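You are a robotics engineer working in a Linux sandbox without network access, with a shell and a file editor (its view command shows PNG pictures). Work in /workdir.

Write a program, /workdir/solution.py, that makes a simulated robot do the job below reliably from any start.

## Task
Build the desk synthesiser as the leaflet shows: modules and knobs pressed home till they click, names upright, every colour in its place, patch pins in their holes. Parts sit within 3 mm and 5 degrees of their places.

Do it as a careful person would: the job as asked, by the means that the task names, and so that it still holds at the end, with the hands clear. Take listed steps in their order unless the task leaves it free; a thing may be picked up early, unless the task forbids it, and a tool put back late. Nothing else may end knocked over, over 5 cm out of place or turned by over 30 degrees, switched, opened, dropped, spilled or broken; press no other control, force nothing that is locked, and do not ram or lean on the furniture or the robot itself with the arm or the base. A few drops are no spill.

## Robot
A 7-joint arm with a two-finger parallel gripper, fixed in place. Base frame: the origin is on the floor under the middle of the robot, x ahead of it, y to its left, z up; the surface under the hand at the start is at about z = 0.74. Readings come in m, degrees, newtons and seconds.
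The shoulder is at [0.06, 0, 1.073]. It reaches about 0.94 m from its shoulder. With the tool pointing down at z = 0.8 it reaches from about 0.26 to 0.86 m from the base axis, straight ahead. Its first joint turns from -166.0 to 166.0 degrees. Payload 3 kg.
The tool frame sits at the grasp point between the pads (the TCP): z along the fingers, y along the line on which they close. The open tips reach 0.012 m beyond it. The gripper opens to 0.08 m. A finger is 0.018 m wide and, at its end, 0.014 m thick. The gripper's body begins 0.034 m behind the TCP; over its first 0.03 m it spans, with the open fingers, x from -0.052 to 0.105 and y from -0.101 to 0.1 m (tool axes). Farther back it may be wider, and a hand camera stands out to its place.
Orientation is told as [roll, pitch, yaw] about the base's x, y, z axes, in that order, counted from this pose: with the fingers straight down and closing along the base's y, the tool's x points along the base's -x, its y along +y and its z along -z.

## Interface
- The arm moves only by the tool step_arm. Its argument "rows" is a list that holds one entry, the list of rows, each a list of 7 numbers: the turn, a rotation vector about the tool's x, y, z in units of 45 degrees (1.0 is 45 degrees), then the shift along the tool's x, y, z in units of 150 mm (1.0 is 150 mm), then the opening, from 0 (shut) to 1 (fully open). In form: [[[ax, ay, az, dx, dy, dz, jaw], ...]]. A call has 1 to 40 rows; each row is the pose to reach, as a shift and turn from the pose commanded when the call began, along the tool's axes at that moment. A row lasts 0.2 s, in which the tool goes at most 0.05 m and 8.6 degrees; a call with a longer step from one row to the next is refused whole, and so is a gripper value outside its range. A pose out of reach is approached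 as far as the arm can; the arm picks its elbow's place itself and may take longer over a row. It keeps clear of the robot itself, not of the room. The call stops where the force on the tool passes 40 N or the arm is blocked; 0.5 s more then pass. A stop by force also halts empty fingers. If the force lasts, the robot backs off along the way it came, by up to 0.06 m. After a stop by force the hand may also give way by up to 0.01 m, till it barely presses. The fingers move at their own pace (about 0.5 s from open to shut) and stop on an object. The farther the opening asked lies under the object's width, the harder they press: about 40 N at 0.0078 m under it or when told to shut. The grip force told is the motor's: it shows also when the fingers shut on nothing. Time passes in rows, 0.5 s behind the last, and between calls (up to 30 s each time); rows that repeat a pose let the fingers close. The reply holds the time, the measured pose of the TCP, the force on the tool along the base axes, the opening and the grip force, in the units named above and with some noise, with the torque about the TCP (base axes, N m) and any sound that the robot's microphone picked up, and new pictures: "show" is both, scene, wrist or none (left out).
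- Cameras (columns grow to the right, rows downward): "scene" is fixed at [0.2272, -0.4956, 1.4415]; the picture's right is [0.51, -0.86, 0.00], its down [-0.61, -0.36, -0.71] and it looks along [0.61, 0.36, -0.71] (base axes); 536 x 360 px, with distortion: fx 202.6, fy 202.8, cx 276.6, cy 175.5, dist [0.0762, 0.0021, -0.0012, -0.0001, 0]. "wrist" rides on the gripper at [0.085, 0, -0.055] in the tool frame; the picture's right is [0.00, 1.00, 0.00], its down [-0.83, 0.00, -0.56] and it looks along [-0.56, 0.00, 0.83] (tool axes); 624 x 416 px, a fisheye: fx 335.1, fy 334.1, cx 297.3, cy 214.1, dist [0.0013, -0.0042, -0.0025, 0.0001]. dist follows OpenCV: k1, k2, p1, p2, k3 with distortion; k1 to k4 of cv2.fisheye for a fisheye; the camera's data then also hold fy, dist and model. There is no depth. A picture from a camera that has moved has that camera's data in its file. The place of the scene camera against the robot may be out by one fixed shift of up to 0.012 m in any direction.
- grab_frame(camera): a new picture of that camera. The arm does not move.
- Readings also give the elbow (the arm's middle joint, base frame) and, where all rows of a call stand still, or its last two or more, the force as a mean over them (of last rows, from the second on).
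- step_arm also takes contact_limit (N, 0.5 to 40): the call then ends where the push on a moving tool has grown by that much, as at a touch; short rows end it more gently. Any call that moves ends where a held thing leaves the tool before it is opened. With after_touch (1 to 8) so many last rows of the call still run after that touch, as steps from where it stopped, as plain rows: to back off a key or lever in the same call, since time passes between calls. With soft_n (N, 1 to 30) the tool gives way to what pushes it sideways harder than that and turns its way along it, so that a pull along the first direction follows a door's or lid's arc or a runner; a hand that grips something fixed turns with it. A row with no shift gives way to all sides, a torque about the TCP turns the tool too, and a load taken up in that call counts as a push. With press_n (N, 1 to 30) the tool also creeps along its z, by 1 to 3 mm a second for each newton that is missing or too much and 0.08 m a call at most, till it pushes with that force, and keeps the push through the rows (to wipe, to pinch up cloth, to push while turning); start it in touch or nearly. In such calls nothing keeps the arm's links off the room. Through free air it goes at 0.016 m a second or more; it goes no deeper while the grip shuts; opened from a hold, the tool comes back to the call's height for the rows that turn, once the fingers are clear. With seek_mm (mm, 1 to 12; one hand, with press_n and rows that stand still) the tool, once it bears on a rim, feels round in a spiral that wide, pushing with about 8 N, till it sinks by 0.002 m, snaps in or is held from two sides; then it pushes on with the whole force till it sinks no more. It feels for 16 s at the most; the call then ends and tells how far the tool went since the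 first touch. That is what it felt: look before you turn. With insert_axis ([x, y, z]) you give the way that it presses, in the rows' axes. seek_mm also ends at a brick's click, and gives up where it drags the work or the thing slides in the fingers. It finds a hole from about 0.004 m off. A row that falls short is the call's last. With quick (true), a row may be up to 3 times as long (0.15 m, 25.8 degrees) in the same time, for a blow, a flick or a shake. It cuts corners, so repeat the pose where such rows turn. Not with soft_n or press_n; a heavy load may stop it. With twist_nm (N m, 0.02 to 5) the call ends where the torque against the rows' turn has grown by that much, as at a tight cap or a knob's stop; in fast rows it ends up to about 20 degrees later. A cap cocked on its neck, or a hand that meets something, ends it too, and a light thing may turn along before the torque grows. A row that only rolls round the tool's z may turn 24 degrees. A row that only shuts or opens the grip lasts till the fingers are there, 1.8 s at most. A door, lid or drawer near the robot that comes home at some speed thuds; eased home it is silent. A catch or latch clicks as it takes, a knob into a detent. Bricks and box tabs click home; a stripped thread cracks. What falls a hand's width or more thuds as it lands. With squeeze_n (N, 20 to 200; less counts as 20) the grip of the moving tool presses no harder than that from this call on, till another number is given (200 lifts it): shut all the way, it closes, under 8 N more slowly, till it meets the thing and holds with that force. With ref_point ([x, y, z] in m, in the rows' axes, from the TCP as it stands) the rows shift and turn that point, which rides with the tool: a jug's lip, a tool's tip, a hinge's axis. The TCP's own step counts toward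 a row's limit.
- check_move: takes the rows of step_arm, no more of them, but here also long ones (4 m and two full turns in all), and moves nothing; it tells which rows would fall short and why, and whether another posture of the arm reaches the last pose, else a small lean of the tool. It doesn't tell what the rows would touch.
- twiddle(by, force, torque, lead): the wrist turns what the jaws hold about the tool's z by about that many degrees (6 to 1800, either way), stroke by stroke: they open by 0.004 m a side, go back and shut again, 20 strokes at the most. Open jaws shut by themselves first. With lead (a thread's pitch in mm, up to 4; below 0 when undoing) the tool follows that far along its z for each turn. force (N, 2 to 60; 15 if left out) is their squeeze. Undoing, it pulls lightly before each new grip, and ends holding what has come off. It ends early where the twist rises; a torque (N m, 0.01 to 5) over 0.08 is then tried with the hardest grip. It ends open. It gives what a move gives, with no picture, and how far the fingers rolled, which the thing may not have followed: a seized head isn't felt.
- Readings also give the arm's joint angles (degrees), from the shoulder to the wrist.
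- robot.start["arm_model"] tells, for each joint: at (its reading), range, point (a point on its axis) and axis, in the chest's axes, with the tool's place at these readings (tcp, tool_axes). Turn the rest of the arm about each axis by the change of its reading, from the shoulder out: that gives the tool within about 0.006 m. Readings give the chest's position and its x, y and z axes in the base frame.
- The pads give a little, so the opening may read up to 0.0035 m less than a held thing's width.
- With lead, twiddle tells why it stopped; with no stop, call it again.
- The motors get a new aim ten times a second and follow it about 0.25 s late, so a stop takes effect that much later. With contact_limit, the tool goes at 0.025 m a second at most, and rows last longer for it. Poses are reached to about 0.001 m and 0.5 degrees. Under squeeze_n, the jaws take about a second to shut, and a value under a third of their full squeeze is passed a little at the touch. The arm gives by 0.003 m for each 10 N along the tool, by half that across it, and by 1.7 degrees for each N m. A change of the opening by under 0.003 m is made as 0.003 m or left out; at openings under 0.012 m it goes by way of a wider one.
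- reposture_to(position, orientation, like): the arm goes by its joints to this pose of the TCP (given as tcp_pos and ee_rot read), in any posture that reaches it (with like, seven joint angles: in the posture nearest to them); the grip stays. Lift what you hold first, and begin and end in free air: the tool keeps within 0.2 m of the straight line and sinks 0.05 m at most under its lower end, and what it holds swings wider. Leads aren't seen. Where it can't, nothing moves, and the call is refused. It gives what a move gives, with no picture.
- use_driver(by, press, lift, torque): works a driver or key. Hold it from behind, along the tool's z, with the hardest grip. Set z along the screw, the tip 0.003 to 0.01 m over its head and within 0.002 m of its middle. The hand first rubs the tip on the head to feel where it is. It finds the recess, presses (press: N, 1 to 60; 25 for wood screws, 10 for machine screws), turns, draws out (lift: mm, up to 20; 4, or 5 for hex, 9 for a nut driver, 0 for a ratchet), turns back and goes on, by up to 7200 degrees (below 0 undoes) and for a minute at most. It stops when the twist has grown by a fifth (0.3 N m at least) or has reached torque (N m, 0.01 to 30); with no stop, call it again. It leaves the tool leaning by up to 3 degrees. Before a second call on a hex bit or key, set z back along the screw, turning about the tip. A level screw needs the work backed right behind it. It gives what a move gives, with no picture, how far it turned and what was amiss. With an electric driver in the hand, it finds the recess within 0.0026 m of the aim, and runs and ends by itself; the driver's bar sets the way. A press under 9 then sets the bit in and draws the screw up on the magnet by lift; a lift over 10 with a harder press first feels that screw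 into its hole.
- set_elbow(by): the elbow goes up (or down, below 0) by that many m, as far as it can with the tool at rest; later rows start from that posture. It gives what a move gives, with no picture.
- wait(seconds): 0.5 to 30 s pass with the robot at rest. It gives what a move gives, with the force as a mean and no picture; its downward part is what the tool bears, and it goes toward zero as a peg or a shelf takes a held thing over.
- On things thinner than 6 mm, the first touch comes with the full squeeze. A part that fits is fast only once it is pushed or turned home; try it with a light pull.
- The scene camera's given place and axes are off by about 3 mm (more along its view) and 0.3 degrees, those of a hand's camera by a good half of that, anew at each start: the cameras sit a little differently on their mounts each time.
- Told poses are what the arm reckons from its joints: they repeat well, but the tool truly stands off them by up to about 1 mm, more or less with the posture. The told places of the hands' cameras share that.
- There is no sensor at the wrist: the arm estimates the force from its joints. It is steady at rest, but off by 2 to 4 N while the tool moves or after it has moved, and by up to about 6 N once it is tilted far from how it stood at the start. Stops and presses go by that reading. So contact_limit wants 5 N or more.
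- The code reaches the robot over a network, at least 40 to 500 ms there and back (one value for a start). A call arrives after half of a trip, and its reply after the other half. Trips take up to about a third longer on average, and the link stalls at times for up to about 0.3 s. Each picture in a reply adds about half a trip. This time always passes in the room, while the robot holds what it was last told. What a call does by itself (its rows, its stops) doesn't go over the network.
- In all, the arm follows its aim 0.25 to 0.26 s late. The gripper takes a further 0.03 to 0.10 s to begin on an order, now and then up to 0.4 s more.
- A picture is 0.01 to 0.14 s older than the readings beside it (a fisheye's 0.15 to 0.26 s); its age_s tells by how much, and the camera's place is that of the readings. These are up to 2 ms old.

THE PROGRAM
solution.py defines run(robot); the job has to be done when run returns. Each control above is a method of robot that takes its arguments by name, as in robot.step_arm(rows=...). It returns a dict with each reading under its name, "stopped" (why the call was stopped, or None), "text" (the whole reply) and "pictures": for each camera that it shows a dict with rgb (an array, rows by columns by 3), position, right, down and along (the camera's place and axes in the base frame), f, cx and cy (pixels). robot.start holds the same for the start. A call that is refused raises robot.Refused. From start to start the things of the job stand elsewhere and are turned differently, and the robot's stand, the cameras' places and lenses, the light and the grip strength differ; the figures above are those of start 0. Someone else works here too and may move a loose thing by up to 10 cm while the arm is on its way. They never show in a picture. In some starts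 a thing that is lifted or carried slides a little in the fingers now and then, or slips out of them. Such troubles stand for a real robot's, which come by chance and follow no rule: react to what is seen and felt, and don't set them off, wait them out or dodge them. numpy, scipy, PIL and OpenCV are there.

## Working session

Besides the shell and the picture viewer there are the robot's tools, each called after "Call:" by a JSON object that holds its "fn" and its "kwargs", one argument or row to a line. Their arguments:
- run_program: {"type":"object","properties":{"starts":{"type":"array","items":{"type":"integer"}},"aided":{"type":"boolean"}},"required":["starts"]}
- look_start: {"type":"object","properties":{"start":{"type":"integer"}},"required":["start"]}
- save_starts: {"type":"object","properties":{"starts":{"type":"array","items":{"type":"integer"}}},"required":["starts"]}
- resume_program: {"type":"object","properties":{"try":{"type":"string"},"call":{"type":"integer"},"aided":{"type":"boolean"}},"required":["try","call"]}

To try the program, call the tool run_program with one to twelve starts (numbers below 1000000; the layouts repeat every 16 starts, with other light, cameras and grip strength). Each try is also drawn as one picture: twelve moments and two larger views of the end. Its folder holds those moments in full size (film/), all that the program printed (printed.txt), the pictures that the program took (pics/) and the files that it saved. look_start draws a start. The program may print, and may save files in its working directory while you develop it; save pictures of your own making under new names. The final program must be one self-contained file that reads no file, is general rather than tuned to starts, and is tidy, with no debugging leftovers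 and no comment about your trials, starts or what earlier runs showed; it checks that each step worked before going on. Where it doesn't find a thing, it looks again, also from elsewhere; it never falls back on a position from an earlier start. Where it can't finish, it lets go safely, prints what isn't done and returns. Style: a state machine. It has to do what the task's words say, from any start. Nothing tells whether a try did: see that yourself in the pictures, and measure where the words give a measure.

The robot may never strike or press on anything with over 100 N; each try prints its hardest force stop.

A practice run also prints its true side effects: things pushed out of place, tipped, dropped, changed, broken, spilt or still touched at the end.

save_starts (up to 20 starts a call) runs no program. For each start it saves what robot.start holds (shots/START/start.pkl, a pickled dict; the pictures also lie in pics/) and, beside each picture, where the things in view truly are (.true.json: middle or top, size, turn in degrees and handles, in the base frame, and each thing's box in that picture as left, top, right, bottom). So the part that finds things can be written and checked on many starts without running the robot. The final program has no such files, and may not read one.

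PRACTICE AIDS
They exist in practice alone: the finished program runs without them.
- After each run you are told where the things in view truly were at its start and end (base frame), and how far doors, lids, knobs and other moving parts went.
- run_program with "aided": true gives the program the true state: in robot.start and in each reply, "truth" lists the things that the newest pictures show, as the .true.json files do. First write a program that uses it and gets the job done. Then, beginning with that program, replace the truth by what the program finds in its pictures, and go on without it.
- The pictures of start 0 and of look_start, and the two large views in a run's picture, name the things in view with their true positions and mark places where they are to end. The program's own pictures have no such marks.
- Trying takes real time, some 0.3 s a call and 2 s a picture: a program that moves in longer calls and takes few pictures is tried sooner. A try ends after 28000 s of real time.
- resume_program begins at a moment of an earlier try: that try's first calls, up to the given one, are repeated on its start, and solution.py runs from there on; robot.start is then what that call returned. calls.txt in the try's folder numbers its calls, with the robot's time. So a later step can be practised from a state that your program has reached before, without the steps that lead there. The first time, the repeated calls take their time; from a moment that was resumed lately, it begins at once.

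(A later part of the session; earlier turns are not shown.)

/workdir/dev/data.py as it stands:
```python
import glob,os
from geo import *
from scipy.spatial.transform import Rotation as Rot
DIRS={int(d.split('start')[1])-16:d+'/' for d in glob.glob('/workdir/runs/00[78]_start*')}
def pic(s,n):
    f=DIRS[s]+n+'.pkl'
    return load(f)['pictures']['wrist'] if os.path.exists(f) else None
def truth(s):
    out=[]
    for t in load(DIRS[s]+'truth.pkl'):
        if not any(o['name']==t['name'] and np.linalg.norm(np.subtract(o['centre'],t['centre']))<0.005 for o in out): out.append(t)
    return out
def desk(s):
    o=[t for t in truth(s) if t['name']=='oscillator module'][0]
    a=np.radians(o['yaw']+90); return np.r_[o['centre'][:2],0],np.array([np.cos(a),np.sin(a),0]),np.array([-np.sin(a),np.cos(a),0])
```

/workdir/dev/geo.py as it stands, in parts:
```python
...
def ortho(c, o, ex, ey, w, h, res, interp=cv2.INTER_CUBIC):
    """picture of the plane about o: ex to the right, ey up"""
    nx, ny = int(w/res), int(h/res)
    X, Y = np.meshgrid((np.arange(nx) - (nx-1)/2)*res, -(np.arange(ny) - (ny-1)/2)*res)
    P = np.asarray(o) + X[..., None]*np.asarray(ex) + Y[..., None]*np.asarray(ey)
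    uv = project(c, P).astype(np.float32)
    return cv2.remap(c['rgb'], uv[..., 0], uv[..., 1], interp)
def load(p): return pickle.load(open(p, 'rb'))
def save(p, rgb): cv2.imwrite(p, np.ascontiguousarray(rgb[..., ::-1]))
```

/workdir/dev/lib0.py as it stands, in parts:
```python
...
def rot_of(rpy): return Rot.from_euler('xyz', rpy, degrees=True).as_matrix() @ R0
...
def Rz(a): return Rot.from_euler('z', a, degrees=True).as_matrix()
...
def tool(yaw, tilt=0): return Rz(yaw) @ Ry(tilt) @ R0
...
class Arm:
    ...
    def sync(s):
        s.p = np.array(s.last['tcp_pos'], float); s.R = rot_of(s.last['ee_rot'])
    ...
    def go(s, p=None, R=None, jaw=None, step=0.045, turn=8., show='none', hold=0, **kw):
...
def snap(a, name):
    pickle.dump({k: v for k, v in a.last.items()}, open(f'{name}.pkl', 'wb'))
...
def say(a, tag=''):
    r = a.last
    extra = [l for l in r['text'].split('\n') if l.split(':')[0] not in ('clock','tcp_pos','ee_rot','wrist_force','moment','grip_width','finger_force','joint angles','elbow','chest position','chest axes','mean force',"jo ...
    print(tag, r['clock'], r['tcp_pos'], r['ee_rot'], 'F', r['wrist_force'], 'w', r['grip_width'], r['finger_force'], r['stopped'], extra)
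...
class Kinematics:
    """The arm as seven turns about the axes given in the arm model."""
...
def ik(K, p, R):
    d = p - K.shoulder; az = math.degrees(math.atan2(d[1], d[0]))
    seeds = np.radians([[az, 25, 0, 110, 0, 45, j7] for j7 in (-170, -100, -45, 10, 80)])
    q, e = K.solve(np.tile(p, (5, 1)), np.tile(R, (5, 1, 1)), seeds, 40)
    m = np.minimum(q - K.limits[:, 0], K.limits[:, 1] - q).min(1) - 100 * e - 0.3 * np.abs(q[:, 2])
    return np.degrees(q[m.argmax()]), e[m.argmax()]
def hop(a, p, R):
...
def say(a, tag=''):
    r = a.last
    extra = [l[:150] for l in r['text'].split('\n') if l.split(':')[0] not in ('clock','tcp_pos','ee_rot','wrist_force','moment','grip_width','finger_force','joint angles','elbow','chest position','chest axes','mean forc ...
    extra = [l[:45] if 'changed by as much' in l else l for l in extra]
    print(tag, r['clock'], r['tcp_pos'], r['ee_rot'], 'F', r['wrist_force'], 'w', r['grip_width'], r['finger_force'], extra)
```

```bash
cd /workdir && python -c "
import pickle,numpy as np
s=pickle.load(open('shots/15/start.pkl','rb'))
c=s['pictures']['scene']; print({k:v for k,v in c.items() if k!='rgb'})
import sys; sys.path.insert(0,'dev')
from data import *
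for t in truth(15): print(t)
"; cat runs/006_start15/calls.txt | cut -c1-150 | head -60
```

```text
{'position': array([ 0.0569, -0.4946,  1.4418]), 'right': array([ 0.6102, -0.7923,  0.    ]), 'down': array([-0.5448, -0.4196, -0.7261]), 'along': array([ 0.5753,  0.443 , -0.6876]), 'f': 239.2, 'cx': 276.6, 'cy': 175.5, 'fy': 239.4, 'dist': array([ 0.0762,  0.0021, -0.0012, -0.0001,  0.    ]), 'model': 'radial', 'age_s': 0.027}
{'name': 'synthesiser case', 'centre': [0.64, -0.135, 0.762], 'size': [0.36, 0.14, 0.044], 'yaw': -90.0, 'tilt': 0, 'foot_top_z': [0.74, 0.784]}
{'name': 'patch pin', 'centre': [0.743, -0.24, 0.746], 'size': [0.012, 0.012, 0.033], 'yaw': -33.0, 'tilt': 90, 'foot_top_z': [0.74, 0.752]}
{'name': 'patch pin', 'centre': [0.626, -0.513, 0.754], 'size': [0.012, 0.012, 0.033], 'yaw': -165.0, 'tilt': 100, 'foot_top_z': [0.745, 0.764]}
{'name': 'patch pin', 'centre': [0.648, -0.437, 0.752], 'size': [0.012, 0.012, 0.033], 'yaw': 162.0, 'tilt': 90, 'foot_top_z': [0.746, 0.758]}
{'name': 'patch pin', 'centre': [0.751, -0.31, 0.746], 'size': [0.012, 0.012, 0.033], 'yaw': -127.0, 'tilt': 90, 'foot_top_z': [0.74, 0.752]}
{'name': 'patch pin', 'centre': [0.774, -0.498, 0.756], 'size': [0.012, 0.012, 0.033], 'yaw': 97.0, 'tilt': 180, 'foot_top_z': [0.74, 0.773]}
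{'name': 'patch pin', 'centre': [0.831, -0.32, 0.746], 'size': [0.012, 0.012, 0.033], 'yaw': 36.0, 'tilt': 90, 'foot_top_z': [0.74, 0.752]}
{'name': 'oscillator module', 'centre': [0.69, 0.195, 0.769], 'size': [0.045, 0.128, 0.046], 'yaw': -90.0, 'tilt': 0, 'foot_top_z': [0.746, 0.792]}
{'name': 'filter module', 'centre': [0.54, 0.12, 0.769], 'size': [0.045, 0.128, 0.046], 'yaw': -90.0, 'tilt': 0, 'foot_top_z': [0.746, 0.792]}
{'name': 'envelope module', 'centre': [0.69, 0.27, 0.769], 'size': [0.045, 0.128, 0.046], 'yaw': -90.0, 'tilt': 0, 'foot_top_z': [0.746, 0.792]}
{'name': 'echo module', 'centre': [0.54, 0.27, 0.769], 'size': [0.045, 0.128, 0.046], 'yaw': -90.0, 'tilt': 0, 'foot_top_z': [0.746, 0.792]}
{'name': 'output module', 'centre': [0.69, 0.12, 0.769], 'size': [0.045, 0.128, 0.046], 'yaw': -90.0, 'tilt': 0, 'foot_top_z': [0.746, 0.792]}
{'name': 'round knob', 'centre': [0.574, -0.373, 0.754], 'size': [0.016, 0.016, 0.017], 'yaw': -132.0, 'tilt': 0, 'foot_top_z': [0.746, 0.763]}
{'name': 'round knob', 'centre': [0.56, -0.435, 0.754], 'size': [0.016, 0.016, 0.017], 'yaw': 0.0, 'tilt': 0, 'foot_top_z': [0.746, 0.763]}
{'name': 'round knob', 'centre': [0.503, -0.456, 0.754], 'size': [0.016, 0.016, 0.017], 'yaw': -80.0, 'tilt': 0, 'foot_top_z': [0.746, 0.763]}
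{'name': 'round knob', 'centre': [0.459, -0.301, 0.748], 'size': [0.016, 0.016, 0.017], 'yaw': 29.0, 'tilt': 0, 'foot_top_z': [0.74, 0.757]}
1 1.7 s reposture_to
2 3.6 s step_arm
3 4.9 s reposture_to
4 6.0 s step_arm
5 8.6 s step_arm
6 9.9 s step_arm
7 12.1 s reposture_to
8 13.2 s step_arm
9 15.7 s step_arm
10 17.0 s step_arm
11 18.3 s reposture_to
12 19.4 s step_arm
13 21.8 s step_arm
14 23.1 s step_arm
15 24.3 s reposture_to
16 25.2 s step_arm
17 29.7 s step_arm
18 31.0 s step_arm
19 32.2 s reposture_to
20 33.1 s step_arm
21 37.5 s step_arm
22 38.9 s step_arm
23 42.3 s reposture_to
24 43.4 s step_arm
25 45.8 s step_arm
26 47.1 s step_arm
27 48.3 s reposture_to
28 49.2 s step_arm
29 53.7 s step_arm
30 55.0 s step_arm
31 56.1 s reposture_to
32 57.1 s step_arm
33 60.6 s step_arm
34 61.8 s step_arm
35 62.9 s reposture_to
36 63.8 s step_arm
37 66.5 s step_arm
38 67.6 s step_arm
39 68.8 s reposture_to
40 69.7 s step_arm
41 71.3 s step_arm
42 72.4 s step_arm
43 77.4 s reposture_to
44 79.1 s step_arm
45 80.8 s step_arm
46 82.4 s step_arm
47 84.2 s step_arm
48 85.5 s step_arm
49 87.3 s step_arm
50 88.9 s step_arm
51 90.4 s step_arm
52 91.9 s step_arm
53 93.4 s step_arm
54 95.1 s step_arm
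55 96.6 s step_arm
56 99.0 s reposture_to
57 100.7 s step_arm
58 102.4 s step_arm
59 104.2 s step_arm
60 106.2 s reposture_to
```

```bash
cd /workdir && cat dev/lib0.py > solution.py && cat >> solution.py <<'EOF'

def run(robot):
    a = Arm(robot); a.K = Kinematics(robot.start)
    c = robot.start['pictures']['scene']
    r, d, l = c['right'], c['down'], c['along']
    hop(a, [0.4, -0.2, 1.1], tool(0))
    poses = {'sideA': np.c_[np.cross(l, d), l, d], 'sideB': np.c_[np.cross(-l, d), -l, d], 'frontA': np.c_[l, np.cross(d, l), d], 'frontB': np.c_[-l, np.cross(d, -l), d]}
    for n, R in poses.items():
        R = Rot.from_matrix(R).as_matrix()
        p = c['position'] + 0.33 * l + 0.05 * d
        q, e = ik(a.K, p, R)
        print(n, e, q.round())
        if e > 1e-3: continue
        hop(a, p, R)
        a.go(jaw=1, hold=3, show='scene'); snap(a, n)
        a.go(jaw=0.15, hold=3, show='scene'); snap(a, n + 'c')
    # camera-up limits on the free table
    for tilt in (55, 65, 75):
        R = tool(-90, tilt)
        p = np.array([0.47, -0.17, 0.86])
        q, e = ik(a.K, p, R); print(tilt, e, q.round())
        hop(a, p, R); a.go(jaw=0.2, hold=2)
        a.go([0.47, -0.17, 0.74], step=0.002, contact_limit=6); say(a, f't{tilt}')
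        a.go(show='scene'); snap(a, f't{tilt}')
        a.go(p)
EOF
python - <<'EOF'
import sys; sys.path.insert(0,'/workdir/dev')
exec(open('/workdir/dev/lib0.py').read())
s=pickle.load(open('/workdir/shots/15/start.pkl','rb')); K=Kinematics(s)
for yaw in (-90,90):
  for tilt in (55,65,75):
    R=tool(yaw,tilt); print(yaw,tilt,R[:,2].round(2),R[:,0].round(2),ik(K,np.array([0.47,-0.17,0.76]),R))
EOF
```

```text
-90 55 [-0.    0.82 -0.57] [-0.    0.57  0.82] (array([-40.23787344,  37.98508467,   2.90024646, 120.06062589,
        42.3210317 ,  68.81393934,  19.62313571]), np.float64(3.0221450281246446e-16))
-90 65 [-0.    0.91 -0.42] [-0.    0.42  0.91] (array([-42.95488833,  43.40955731,   3.03358867, 114.16427052,
        43.06471877,  79.21857976,  18.48996874]), np.float64(3.1385031591091914e-16))
-90 75 [-0.    0.97 -0.26] [-0.    0.26  0.97] (array([-45.42785932,  49.36178113,   3.44628821, 108.02292027,
        43.7773464 ,  89.2393952 ,  18.05547784]), np.float64(2.840635303059032e-16))
90 55 [-0.   -0.82 -0.57] [-0.   -0.57  0.82] (array([ -0.66898673,  30.01822128,  -6.3857297 , 138.00929267,
       -86.83014995,  51.47768945, -15.03811544]), np.float64(2.2819773853484288e-16))
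90 65 [-0.   -0.91 -0.42] [-0.   -0.42  0.91] (array([  3.83959243,  34.14882154,  -6.32582235, 135.99174473,
       -86.00794288,  61.67781413, -11.30099082]), np.float64(2.878815893145833e-16))
90 75 [-0.   -0.97 -0.26] [-0.   -0.26  0.97] (array([  7.85588486,  39.26994839,  -6.41421631, 133.12571354,
       -84.41805557,  71.52932062,  -8.41187854]), np.float64(3.663146928909096e-16))
```

```bash
cd /workdir/dev && python -c "
from data import *
ims=[]
for n in ['over0','over1']:
    ims.append(pic(15,n)['rgb'])
c=pic(15,'over1')
o=np.vstack([np.hstack(ims), np.pad(ortho(c,[0.65,-0.12,0.745],[0,-1,0],[1,0,0],1.2,0.6,0.001),((0,0),(0,48),(0,0)))])
save('../v/a.png',o)
"
```

```text
(no output)
```

View /workdir/v/a.png

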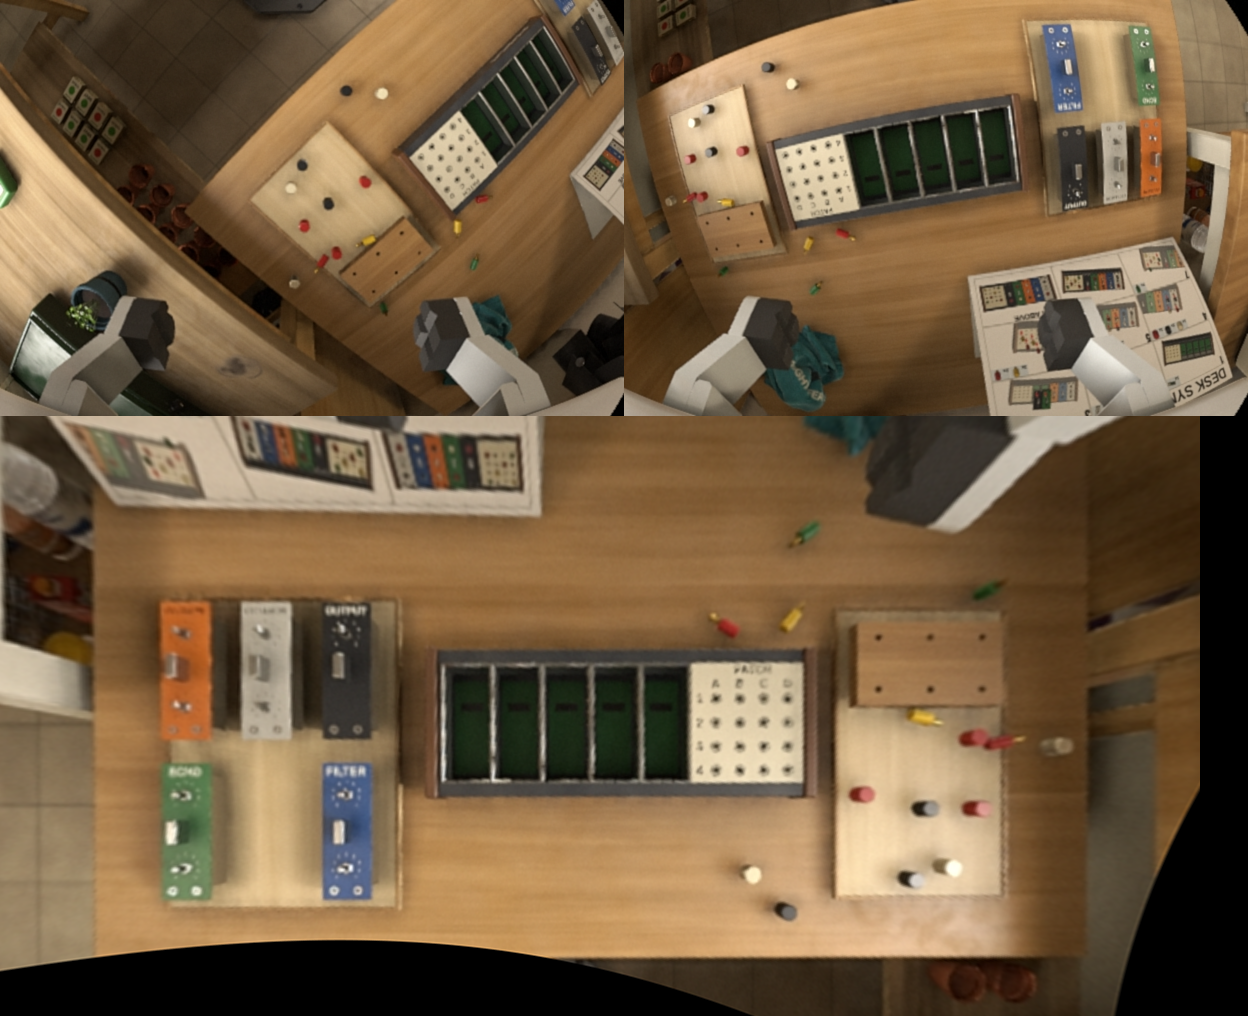

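```bash
cd /workdir && sed -i 's/0.47, -0.17/0.445, -0.06/g' solution.py
```

```text
(no output)
```

Call:
{"fn": "run_program", "kwargs": {
  "starts": [15]
}}

```text
start 15: the program ran to its end; ended at 86 s after 31 calls; force stops 0; side effects: none; picture: runs/009_start15/film.png
truly, at the start (base frame, m): synthesiser case middle [0.64, -0.135, 0.762], turned -90.0 degrees; patch pin middle [0.743, -0.24, 0.746], turned -33.0 degrees; patch pin middle [0.626, -0.513, 0.754], turned -165.0 degrees; patch pin middle [0.648, -0.437, 0.752], turned 162.0 degrees; patch pin middle [0.751, -0.31, 0.746], turned -127.0 degrees; patch pin middle [0.774, -0.498, 0.756], turned 97.0 degrees; patch pin middle [0.831, -0.32, 0.746], turned 36.0 degrees; oscillator module middle [0.69, 0.195, 0.769], turned -90.0 degrees; filter module middle [0.54, 0.12, 0.769], turned -90.0 degrees; envelope module middle [0.69, 0.27, 0.769], turned -90.0 degrees; echo module middle [0.54, 0.27, 0.769], turned -90.0 degrees; output module middle [0.69, 0.12, 0.769], turned -90.0 degrees; round knob middle [0.574, -0.373, 0.754], turned -132.0 degrees; round knob middle [0.56, -0.435, 0.754], turned 0.0 degrees; round knob middle [0.503, -0.456, 0.754], turned -80.0 degrees; round knob middle [0.459, -0.301, 0.748], turned 29.0 degrees
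truly, at the end (base frame, m): synthesiser case middle [0.64, -0.135, 0.762], turned -90.0 degrees; patch pin middle [0.626, -0.513, 0.754], turned -165.0 degrees; patch pin middle [0.648, -0.437, 0.752], turned 162.0 degrees; patch pin middle [0.774, -0.498, 0.756], turned 97.0 degrees; oscillator module middle [0.69, 0.195, 0.769], turned -90.0 degrees; filter module middle [0.54, 0.12, 0.769], turned -90.0 degrees; envelope module middle [0.69, 0.27, 0.769], turned -90.0 degrees; echo module middle [0.54, 0.27, 0.769], turned -90.0 degrees; output module middle [0.69, 0.12, 0.769], turned -90.0 degrees; round knob middle [0.574, -0.373, 0.754], turned -132.0 degrees; round knob middle [0.56, -0.435, 0.754], turned 0.0 degrees; round knob middle [0.503, -0.456, 0.754], turned -80.0 degrees; round knob middle [0.459, -0.301, 0.748], turned 29.0 degrees; round knob middle [0.491, -0.421, 0.754], turned 73.0 degrees; round knob middle [0.621, -0.569, 0.748], turned 106.0 degrees; round knob middle [0.496, -0.266, 0.748], turned 94.0 degrees
sideA 6.478668991089922e-11 [-49. -30.   1. 138. -44.  79.  16.]
sideB 2.318722505799996e-16 [ -49.  -30.    1.  138.  -44.   79. -164.]
frontA 7.064715675714647e-16 [-97. -41.  39. 141. -20.  65.  86.]
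frontB 3.054129788124829e-16 [-49. -30.   1. 138. -44.  80. -74.]
55 5.891367288073114e-16 [-28.  14.   0. 141.  51.  69.  24.]
t55 53.3 [0.4455, -0.0602, 0.7567] [0.2, 54.7, -89.8] F [-1.0, 1.1, 2.2] w 0.0163 0.0 ['stopped in row 14: the force on the tool chan']
65 3.893365755823523e-16 [-31.  20.   1. 137.  52.  78.  20.]
t65 69.3 [0.4448, -0.0599, 0.7681] [-0.1, 64.9, -90.1] F [-2.0, -0.8, 4.5] w 0.0163 0.1 ['stopped in row 8: the force on the tool chang']
75 3.810363590420199e-16 [-35.  26.   1. 133.  53.  87.  18.]
t75 84.1 [0.4448, -0.0605, 0.7786] [-0.6, 75.0, -90.5] F [-0.7, 0.5, 0.9] w 0.0163 0.1 ['stopped in row 3: the force on the tool chang']
```

```bash
cd /workdir/dev && cat > t2.py <<'EOF'
from geo import *
exec(open('lib0.py').read())
D='../runs/009_start15/'
ims=[]
for n,(u,v) in [('sideA',(0,2)),('sideBc',(0,2)),('frontB',(1,2)),('frontBc',(1,2))]:
    r=load(D+n+'.pkl'); c=r['pictures']['scene']; p=np.array(r['tcp_pos']); R=rot_of(r['ee_rot'])
    res=0.0005
    im=ortho(c,p-R[:,2]*0.09,R[:,u],-R[:,v],0.3,0.26,res).copy()
    h,w=im.shape[:2]
    for k in range(-15,16):
        x=int(round((w-1)/2+k*0.02/res)); y=int(round((h-1)/2+(0.09+k*0.02)/res))
        if 0<=x<w: im[::5,x]=(255,0,255) if k%5 else (0,255,255)
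        if 0<=y<h: im[y,::5]=(255,0,255) if k%5 else (0,255,255)
    ims.append(im)
save('../v/a.png',np.vstack([np.hstack(ims[:2]),np.hstack(ims[2:])]))
EOF
python t2.py
```

```text
(no output)
```

View /workdir/v/a.png

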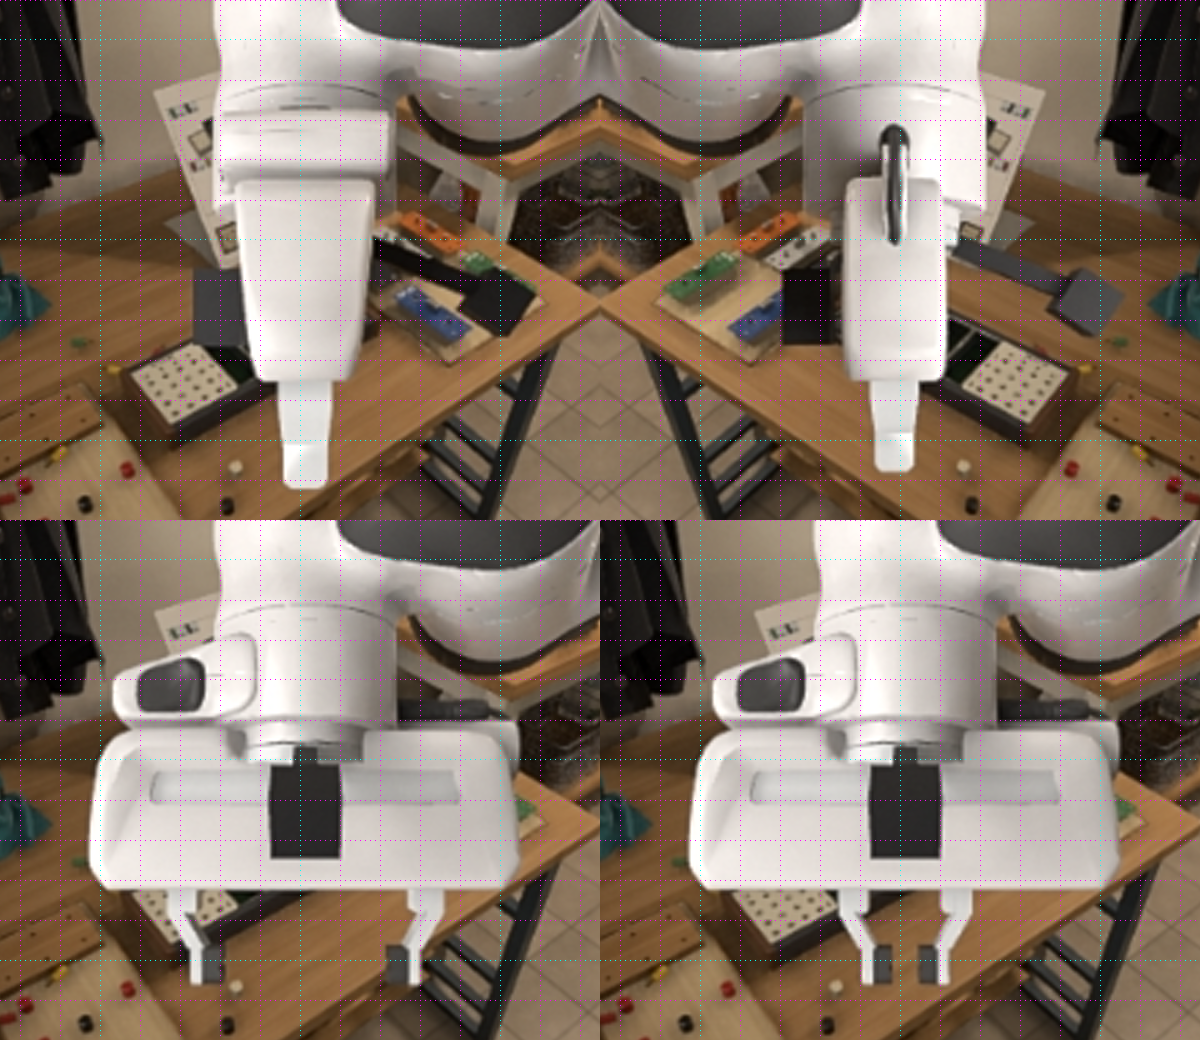

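```bash
cd /workdir
cat dev/lib0.py > solution.py && cat >> solution.py <<'EOF'

CC = np.array([0.6391, -0.1354, 0]); CY = -90.4
def cp(x, y, z): return CC + Rz(CY) @ np.array([x, y, z])
def tr(a, name, p):
    T = [t for t in a.last['truth'] if name in t['name']]
    t = min(T, key=lambda t: np.linalg.norm(np.subtract(t['centre'], p)))
    print('  truth', t['name'], t['centre'], t['yaw'], t['tilt']); return np.array(t['centre'])
def run(robot):
    a = Arm(robot); a.K = Kinematics(robot.start); Z = np.array([0, 0, 1.])
    # module
    R = tool(0); hop(a, [0.54, 0.12, 0.86], R); a.go(jaw=0.35, hold=2)
    a.go([0.54, 0.12, 0.7895], step=0.02, hold=1); a.go(jaw=0, hold=4); say(a, 'grip')
    a.go([0.54, 0.12, 0.88]); R = tool(CY + 90)
    a.go(cp(-.141 + .0455, 0, 0.88), R); a.go(cp(-.141 + .0455, 0, 0.83), hold=1)
    a.go(cp(-.141 + .0455, 0, 0.802), step=0.004, contact_limit=12); say(a, 'in')
    a.go(cp(-.141 + .0455, 0, 0.785), step=0.001, contact_limit=30); say(a, 'press')
    a.go(hold=3); say(a, 'rest')
    a.go(jaw=0.3, hold=3); a.go(cp(-.141 + .0455, 0, 0.88), hold=2, show='wrist'); snap(a, 'mod'); tr(a, 'filter', a.p)
    # knob
    R = tool(-30); hop(a, [0.459, -0.301, 0.82], R); a.go(jaw=0.4, hold=2, show='wrist'); k = tr(a, 'knob', a.p)
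    a.go([k[0], k[1], 0.82]); a.go([k[0], k[1], 0.757], step=0.02, hold=1); a.go(jaw=0, hold=4); say(a, 'kgrip')
    a.go([k[0], k[1], 0.86], hold=2, show='wrist'); snap(a, 'kheld')
    R = tool(0); a.go(cp(-.141 + .0455, .034, 0.86), R); a.go(cp(-.141 + .0455, .034, 0.816), hold=2, show='wrist'); snap(a, 'kover')
    a.go(cp(-.141 + .0455, .034, 0.79), step=0.001, contact_limit=8); say(a, 'ktouch')
    a.go(cp(-.141 + .0455, .034, 0.79), step=0.001, contact_limit=25); say(a, 'kpress')
    a.go(hold=3); say(a, 'rest')
    a.go(jaw=0.3, hold=3); a.go(cp(-.141 + .0455, .034, 0.88), hold=2, show='wrist'); snap(a, 'knob'); tr(a, 'knob', a.p)
    # pin: stage
    d = Rz(-37)[:, 0]; h = np.array([0.751, -0.31, 0]) - 0.0065 * d
    R = tool(-37); hop(a, h + 0.84 * Z, R); a.go(jaw=0.3, hold=2, show='wrist'); snap(a, 'pover'); tr(a, 'pin', a.p)
    a.go(h + 0.754 * Z, step=0.02, hold=1); a.go(jaw=0, hold=4); say(a, 'pgrip')
    a.go(h + 0.86 * Z, hold=2, show='wrist'); snap(a, 'pheld')
    s = np.array([0.46, -0.05, 0]); R = tool(90)
    hop(a, s + 0.86 * Z, R); a.go(s + 0.7545 * Z, step=0.02, hold=2); say(a, 'pdown'); a.go(jaw=0.3, hold=3)
    a.go(s + 0.84 * Z, hold=2, show='wrist'); snap(a, 'pstaged'); tr(a, 'pin', a.p)
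EOF
```

```text
(no output)
```

Call:
{"fn": "run_program", "kwargs": {
  "starts": [15],
  "aided": true
}}

```text
start 15: the program ran to its end; ended at 68 s after 34 calls; force stops 0; side effects: none; picture: runs/010_start15/film.png
truly, at the start (base frame, m): synthesiser case middle [0.64, -0.135, 0.762], turned -90.0 degrees; patch pin middle [0.743, -0.24, 0.746], turned -33.0 degrees; patch pin middle [0.626, -0.513, 0.754], turned -165.0 degrees; patch pin middle [0.648, -0.437, 0.752], turned 162.0 degrees; patch pin middle [0.751, -0.31, 0.746], turned -127.0 degrees; patch pin middle [0.774, -0.498, 0.756], turned 97.0 degrees; patch pin middle [0.831, -0.32, 0.746], turned 36.0 degrees; oscillator module middle [0.69, 0.195, 0.769], turned -90.0 degrees; filter module middle [0.54, 0.12, 0.769], turned -90.0 degrees; envelope module middle [0.69, 0.27, 0.769], turned -90.0 degrees; echo module middle [0.54, 0.27, 0.769], turned -90.0 degrees; output module middle [0.69, 0.12, 0.769], turned -90.0 degrees; round knob middle [0.574, -0.373, 0.754], turned -132.0 degrees; round knob middle [0.56, -0.435, 0.754], turned 0.0 degrees; round knob middle [0.503, -0.456, 0.754], turned -80.0 degrees; round knob middle [0.459, -0.301, 0.748], turned 29.0 degrees
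truly, at the end (base frame, m): synthesiser case middle [0.64, -0.135, 0.762], turned -90.0 degrees; patch pin middle [0.626, -0.513, 0.754], turned -165.0 degrees; patch pin middle [0.648, -0.437, 0.752], turned 162.0 degrees; patch pin middle [0.463, -0.043, 0.746], turned 0.0 degrees; patch pin middle [0.774, -0.498, 0.756], turned 97.0 degrees; oscillator module middle [0.69, 0.195, 0.769], turned -90.0 degrees; filter module middle [0.64, -0.039, 0.777], turned -90.0 degrees; envelope module middle [0.69, 0.27, 0.769], turned -90.0 degrees; echo module middle [0.54, 0.27, 0.769], turned -90.0 degrees; output module middle [0.69, 0.12, 0.769], turned -90.0 degrees; round knob middle [0.574, -0.373, 0.754], turned -132.0 degrees; round knob middle [0.56, -0.435, 0.754], turned 0.0 degrees; round knob middle [0.503, -0.456, 0.754], turned -80.0 degrees; round knob middle [0.674, -0.039, 0.793], turned 61.0 degrees; round knob middle [0.491, -0.421, 0.754], turned 73.0 degrees; round knob middle [0.621, -0.569, 0.748], turned 106.0 degrees
grip 7.1 [0.5401, 0.1203, 0.7899] [0.0, 0.0, 0.0] F [-0.5, -0.3, 1.7] w 0.0087 37.2 []
in 13.6 [0.6395, -0.0396, 0.8017] [-0.1, 0.1, -0.4] F [-1.4, 0.0, 0.3] w 0.0087 37.8 []
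press 17.3 [0.6401, -0.0389, 0.7981] [0.0, 0.0, -0.3] F [-4.0, 1.8, 2.8] w 0.0087 37.4 ['heard: snap', 'stopped in row 15: the force on the tool chan']
rest 18.8 [0.6401, -0.0389, 0.7981] [0.0, 0.0, -0.3] F [0.2, 2.5, -0.5] w 0.0087 36.7 []
  truth filter module [0.64, -0.039, 0.777] -90.0 0
  truth round knob [0.459, -0.301, 0.748] 29.0 0
kgrip 30.1 [0.4594, -0.3012, 0.7572] [0.0, 0.0, -29.9] F [-0.1, 0.2, 2.0] w 0.0148 37.6 []
ktouch 38.1 [0.6735, -0.0405, 0.8124] [0.1, 0.1, -0.2] F [-0.6, 0.4, 1.3] w 0.0148 37.0 ['stopped in row 8: the force on the tool chang']
kpress 43.8 [0.6742, -0.0392, 0.8005] [0.0, -0.2, -0.2] F [-3.3, 2.0, 4.3] w 0.0148 37.1 ['stopped in row 23: the force on the tool chan']
rest 45.3 [0.6742, -0.0392, 0.8005] [0.0, -0.2, -0.2] F [-3.0, 2.1, 3.8] w 0.0148 37.4 []
  truth round knob [0.674, -0.039, 0.793] 61.0 0
  truth patch pin [0.751, -0.31, 0.746] -127.0 90
pgrip 56.5 [0.7458, -0.3062, 0.7538] [0.0, -0.1, -37.0] F [-1.1, 2.2, 0.6] w 0.0106 36.7 []
pdown 64.1 [0.4604, -0.0501, 0.7547] [0.0, 0.0, 90.0] F [-0.5, 0.2, 1.5] w 0.0106 36.9 []
  truth patch pin [0.463, -0.043, 0.746] 0.0 90
```

```bash
cd /workdir/dev && cat > mont.py <<'EOF'
import sys
from geo import *
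D=sys.argv[1].rstrip('/')+'/'; ims=[]
for n in sys.argv[2:]:
    r=load(D+n+'.pkl'); c=r['pictures'].get('wrist') or r['pictures']['scene']
    im=c['rgb']
    if im.shape[0]==416: im=cv2.resize(im[130:370,150:450],None,fx=1.5,fy=1.5,interpolation=cv2.INTER_CUBIC)
    else: im=cv2.resize(im,(450,360))
    im=im.copy(); cv2.putText(im,n,(5,15),0,.5,(255,0,255)); ims.append(im)
while len(ims)%3: ims.append(ims[0]*0)
save('/workdir/v/a.png',np.vstack([np.hstack(ims[i:i+3]) for i in range(0,len(ims),3)]))
EOF
python mont.py ../runs/010_start15 kheld kover knob pover pheld pstaged; cat ../runs/010_start15/calls.txt | tail -3
```

```text
32 64.1 s step_arm
33 65.8 s step_arm
34 67.3 s step_arm
```

View /workdir/v/a.png

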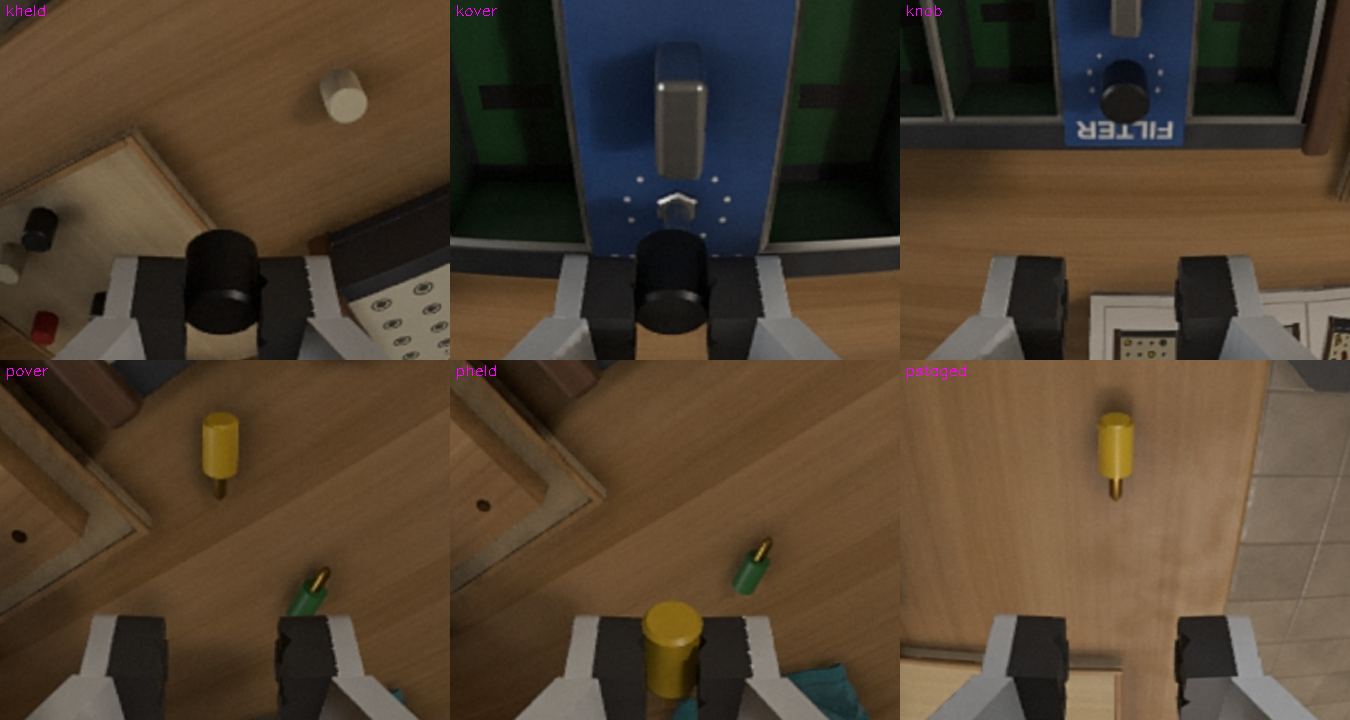

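```bash
cd /workdir && cat >> dev/lib0.py <<'EOF'

CC = np.array([0.6391, -0.1354, 0]); CY = -90.4; Z = np.array([0, 0, 1.])
def cp(x, y, z): return CC + Rz(CY) @ np.array([x, y, z])
def tr(a, name, p):
    T = [t for t in a.last['truth'] if name in t['name']]
    if not T: print('  no truth'); return
    t = min(T, key=lambda t: np.linalg.norm(np.subtract(t['centre'], p)))
    print('  truth', t['name'], t['centre'], t['yaw'], t['tilt']); return np.array(t['centre'])
def slow(a, p, R=None, lim=8, step=0.001, tag='', **kw):
    a.go(p, R, step=step, contact_limit=lim, **kw); say(a, tag)
EOF
cat dev/lib0.py > solution.py && cat >> solution.py <<'EOF'

def run(robot):
    a = Arm(robot); a.K = Kinematics(robot.start)
    k = cp(-.141 + .0455, .034, 0)
    hop(a, k + 0.88 * Z, tool(0)); a.go(jaw=0, hold=3); a.go(k + 0.82 * Z)
    slow(a, k + 0.80 * Z, lim=6, tag='ktouch')
    for i in range(7):
        a.go(a.p - 0.0015 * Z, hold=2); say(a, 'push')
        if a.last['stopped']: break
    a.go(k + 0.88 * Z, hold=2, jaw=0.3, show='wrist'); tr(a, 'knob', a.p)
    # tilted grasp
    al = 50; t = np.array([0, 1., 0]); h = np.array([0.4625, -0.043, 0.746]) - 0.0065 * t
    R = tool(-90, al)
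    ca, sa = math.cos(math.radians(al)), math.sin(math.radians(al))
    p = h - 0.005 * t; p[2] = 0.7405 + 0.012 * ca + 0.009 * sa + 0.001
    hop(a, p + 0.08 * Z, R); a.go(p + 0.03 * Z, jaw=0.25, hold=2, show='wrist'); snap(a, 'tover')
    a.go(p, step=0.01, hold=2); say(a, 'tdown'); a.go(jaw=0, hold=4); say(a, 'tgrip')
    tip = R.T @ (h + 0.023 * t - p); ax = R.T @ t; print(tip, ax)
    a.go(p + 0.1 * Z, hold=2, show='wrist'); snap(a, 'theld'); tr(a, 'pin', a.p)
    R = tool(0, al - 90); hole = cp(.087 + .022, .022 - .044, 0.781)
    hop(a, hole + 0.1 * Z - R @ tip, R); a.go(hole + 0.03 * Z - R @ tip, hold=2, show='wrist'); snap(a, 'tabove'); tr(a, 'pin', a.p); print(hole)
    a.go(hole + 0.003 * Z - R @ tip, hold=2, show='wrist'); snap(a, 'tnear'); tr(a, 'pin', a.p)
EOF
```

```text
(no output)
```

Call:
{"fn": "resume_program", "kwargs": {
  "try": "010_start15",
  "call": 34,
  "aided": true
}}

```text
start 15: the program ran to its end; ended at 104 s after 20 calls; force stops 0; side effects: skiff pin3 is still touched; picture: runs/011_start15/film.png
truly, at the start (base frame, m): synthesiser case middle [0.64, -0.135, 0.762], turned -90.0 degrees; patch pin middle [0.743, -0.24, 0.746], turned -33.0 degrees; patch pin middle [0.626, -0.513, 0.754], turned -165.0 degrees; patch pin middle [0.648, -0.437, 0.752], turned 162.0 degrees; patch pin middle [0.751, -0.31, 0.746], turned -127.0 degrees; patch pin middle [0.774, -0.498, 0.756], turned 97.0 degrees; patch pin middle [0.831, -0.32, 0.746], turned 36.0 degrees; oscillator module middle [0.69, 0.195, 0.769], turned -90.0 degrees; filter module middle [0.54, 0.12, 0.769], turned -90.0 degrees; envelope module middle [0.69, 0.27, 0.769], turned -90.0 degrees; echo module middle [0.54, 0.27, 0.769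], turned -90.0 degrees; output module middle [0.69, 0.12, 0.769], turned -90.0 degrees; round knob middle [0.574, -0.373, 0.754], turned -132.0 degrees; round knob middle [0.56, -0.435, 0.754], turned 0.0 degrees; round knob middle [0.503, -0.456, 0.754], turned -80.0 degrees; round knob middle [0.459, -0.301, 0.748], turned 29.0 degrees
truly, at the end (base frame, m): synthesiser case middle [0.64, -0.135, 0.762], turned -90.0 degrees; patch pin middle [0.626, -0.513, 0.754], turned -165.0 degrees; patch pin middle [0.648, -0.437, 0.752], turned 162.0 degrees; patch pin middle [0.617, -0.244, 0.801], turned 70.0 degrees; patch pin middle [0.774, -0.498, 0.756], turned 97.0 degrees; oscillator module middle [0.69, 0.195, 0.769], turned -90.0 degrees; filter module middle [0.64, -0.039, 0.777], turned -90.0 degrees; envelope module middle [0.69, 0.27, 0.769], turned -90.0 degrees; echo module middle [0.54, 0.27, 0.769], turned -90.0 degrees; output module middle [0.69, 0.12, 0.769], turned -90.0 degrees; round knob middle [0.574, -0.373, 0.754], turned -132.0 degrees; round knob middle [0.56, -0.435, 0.754], turned 0.0 degrees; round knob middle [0.503, -0.456, 0.754], turned -80.0 degrees; round knob middle [0.674, -0.039, 0.793], turned 61.0 degrees; round knob middle [0.491, -0.421, 0.754], turned 73.0 degrees; round knob middle [0.621, -0.569, 0.748], turned 106.0 degrees
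ktouch 75.9 [0.6742, -0.0399, 0.8133] [0.1, -0.1, -0.1] F [-0.1, 1.3, 1.7] w 0.0 28.2 ['stopped in row 9: the force on the tool chang']
push 77.2 [0.6742, -0.0399, 0.8133] [0.1, -0.1, -0.1] F [-0.5, 1.3, 4.0] w 0.0 28.3 []
push 78.5 [0.6743, -0.0399, 0.8133] [0.0, -0.1, -0.1] F [-2.5, 1.4, 8.1] w 0.0 28.6 []
push 79.8 [0.6743, -0.0399, 0.8132] [0.0, -0.1, -0.1] F [-3.3, 1.5, 10.3] w 0.0 28.3 []
push 81.1 [0.6743, -0.0399, 0.8132] [0.0, -0.1, -0.1] F [-5.2, 1.6, 14.3] w 0.0 28.7 []
push 82.4 [0.6743, -0.04, 0.8132] [0.1, -0.2, -0.1] F [-3.9, 2.7, 15.8] w 0.0 28.7 []
push 83.7 [0.6743, -0.04, 0.8132] [0.1, -0.3, -0.1] F [-5.6, 2.9, 19.9] w 0.0 28.5 []
push 85.1 [0.6743, -0.04, 0.8132] [0.1, -0.3, -0.1] F [-6.5, 2.8, 22.0] w 0.0 28.2 []
  truth round knob [0.674, -0.039, 0.793] 61.0 0
tdown 92.4 [0.4625, -0.0541, 0.7561] [0.0, 50.1, -90.0] F [-1.4, 1.6, 1.3] w 0.0201 0.1 []
tgrip 94.3 [0.4625, -0.0541, 0.7561] [0.0, 50.1, -90.0] F [-1.4, 1.6, 1.4] w 0.0103 37.3 []
[1.02549897e-02 6.21724894e-18 2.79464460e-02] [6.42787610e-01 2.22044605e-16 7.66044443e-01]
  truth patch pin [0.463, -0.044, 0.846] 0.0 90
  truth patch pin [0.616, -0.245, 0.828] 70.0 0
[ 0.61633958 -0.24424376  0.781     ]
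  truth patch pin [0.617, -0.244, 0.801] 70.0 0
```

```bash
cd /workdir && (cd dev && python mont.py ../runs/011_start15 tover theld tabove tnear) && cat dev/lib0.py > solution.py && cat >> solution.py <<'EOF'

def run(robot):
    a = Arm(robot); a.K = Kinematics(robot.start); a.jaw = 0
    p0 = a.p.copy()
    slow(a, p0 - 0.02 * Z, lim=6, tag='ptouch')
    slow(a, p0 - 0.02 * Z, lim=10, tag='ppush')
    for i in range(6):
        a.go(a.p - 0.0015 * Z, hold=2); say(a, 'push')
        if a.last['stopped']: break
    a.go(show='wrist'); tr(a, 'pin', a.p); a.sync()
    a.go(jaw=0.22, hold=3); a.go(a.p + 0.06 * Z, hold=2, show='wrist'); snap(a, 'pin'); tr(a, 'pin', a.p)
    k = cp(.087 + .022, .022 - .044, 0)
    for n, k in (('pin', k), ('knob', cp(-.141 + .0455, .034, 0))):
        hop(a, k + 0.88 * Z, tool(0)); a.go(jaw=0, hold=3); a.go(k + 0.825 * Z)
        slow(a, k + 0.80 * Z, lim=6, tag='touch')
        for i in range(8):
            a.go(a.p - 0.0025 * Z, hold=2); say(a, 'push')
            if a.last['stopped']: break
        a.go(k + 0.88 * Z, hold=2, jaw=0.3, show='wrist'); tr(a, n, a.p)
EOF
```

```text
(no output)
```

View /workdir/v/a.png

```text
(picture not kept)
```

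```bash
cd /workdir && tail -3 runs/011_start15/calls.txt
```

```text
52 101.2 s reposture_to
53 102.7 s step_arm
54 104.1 s step_arm
```

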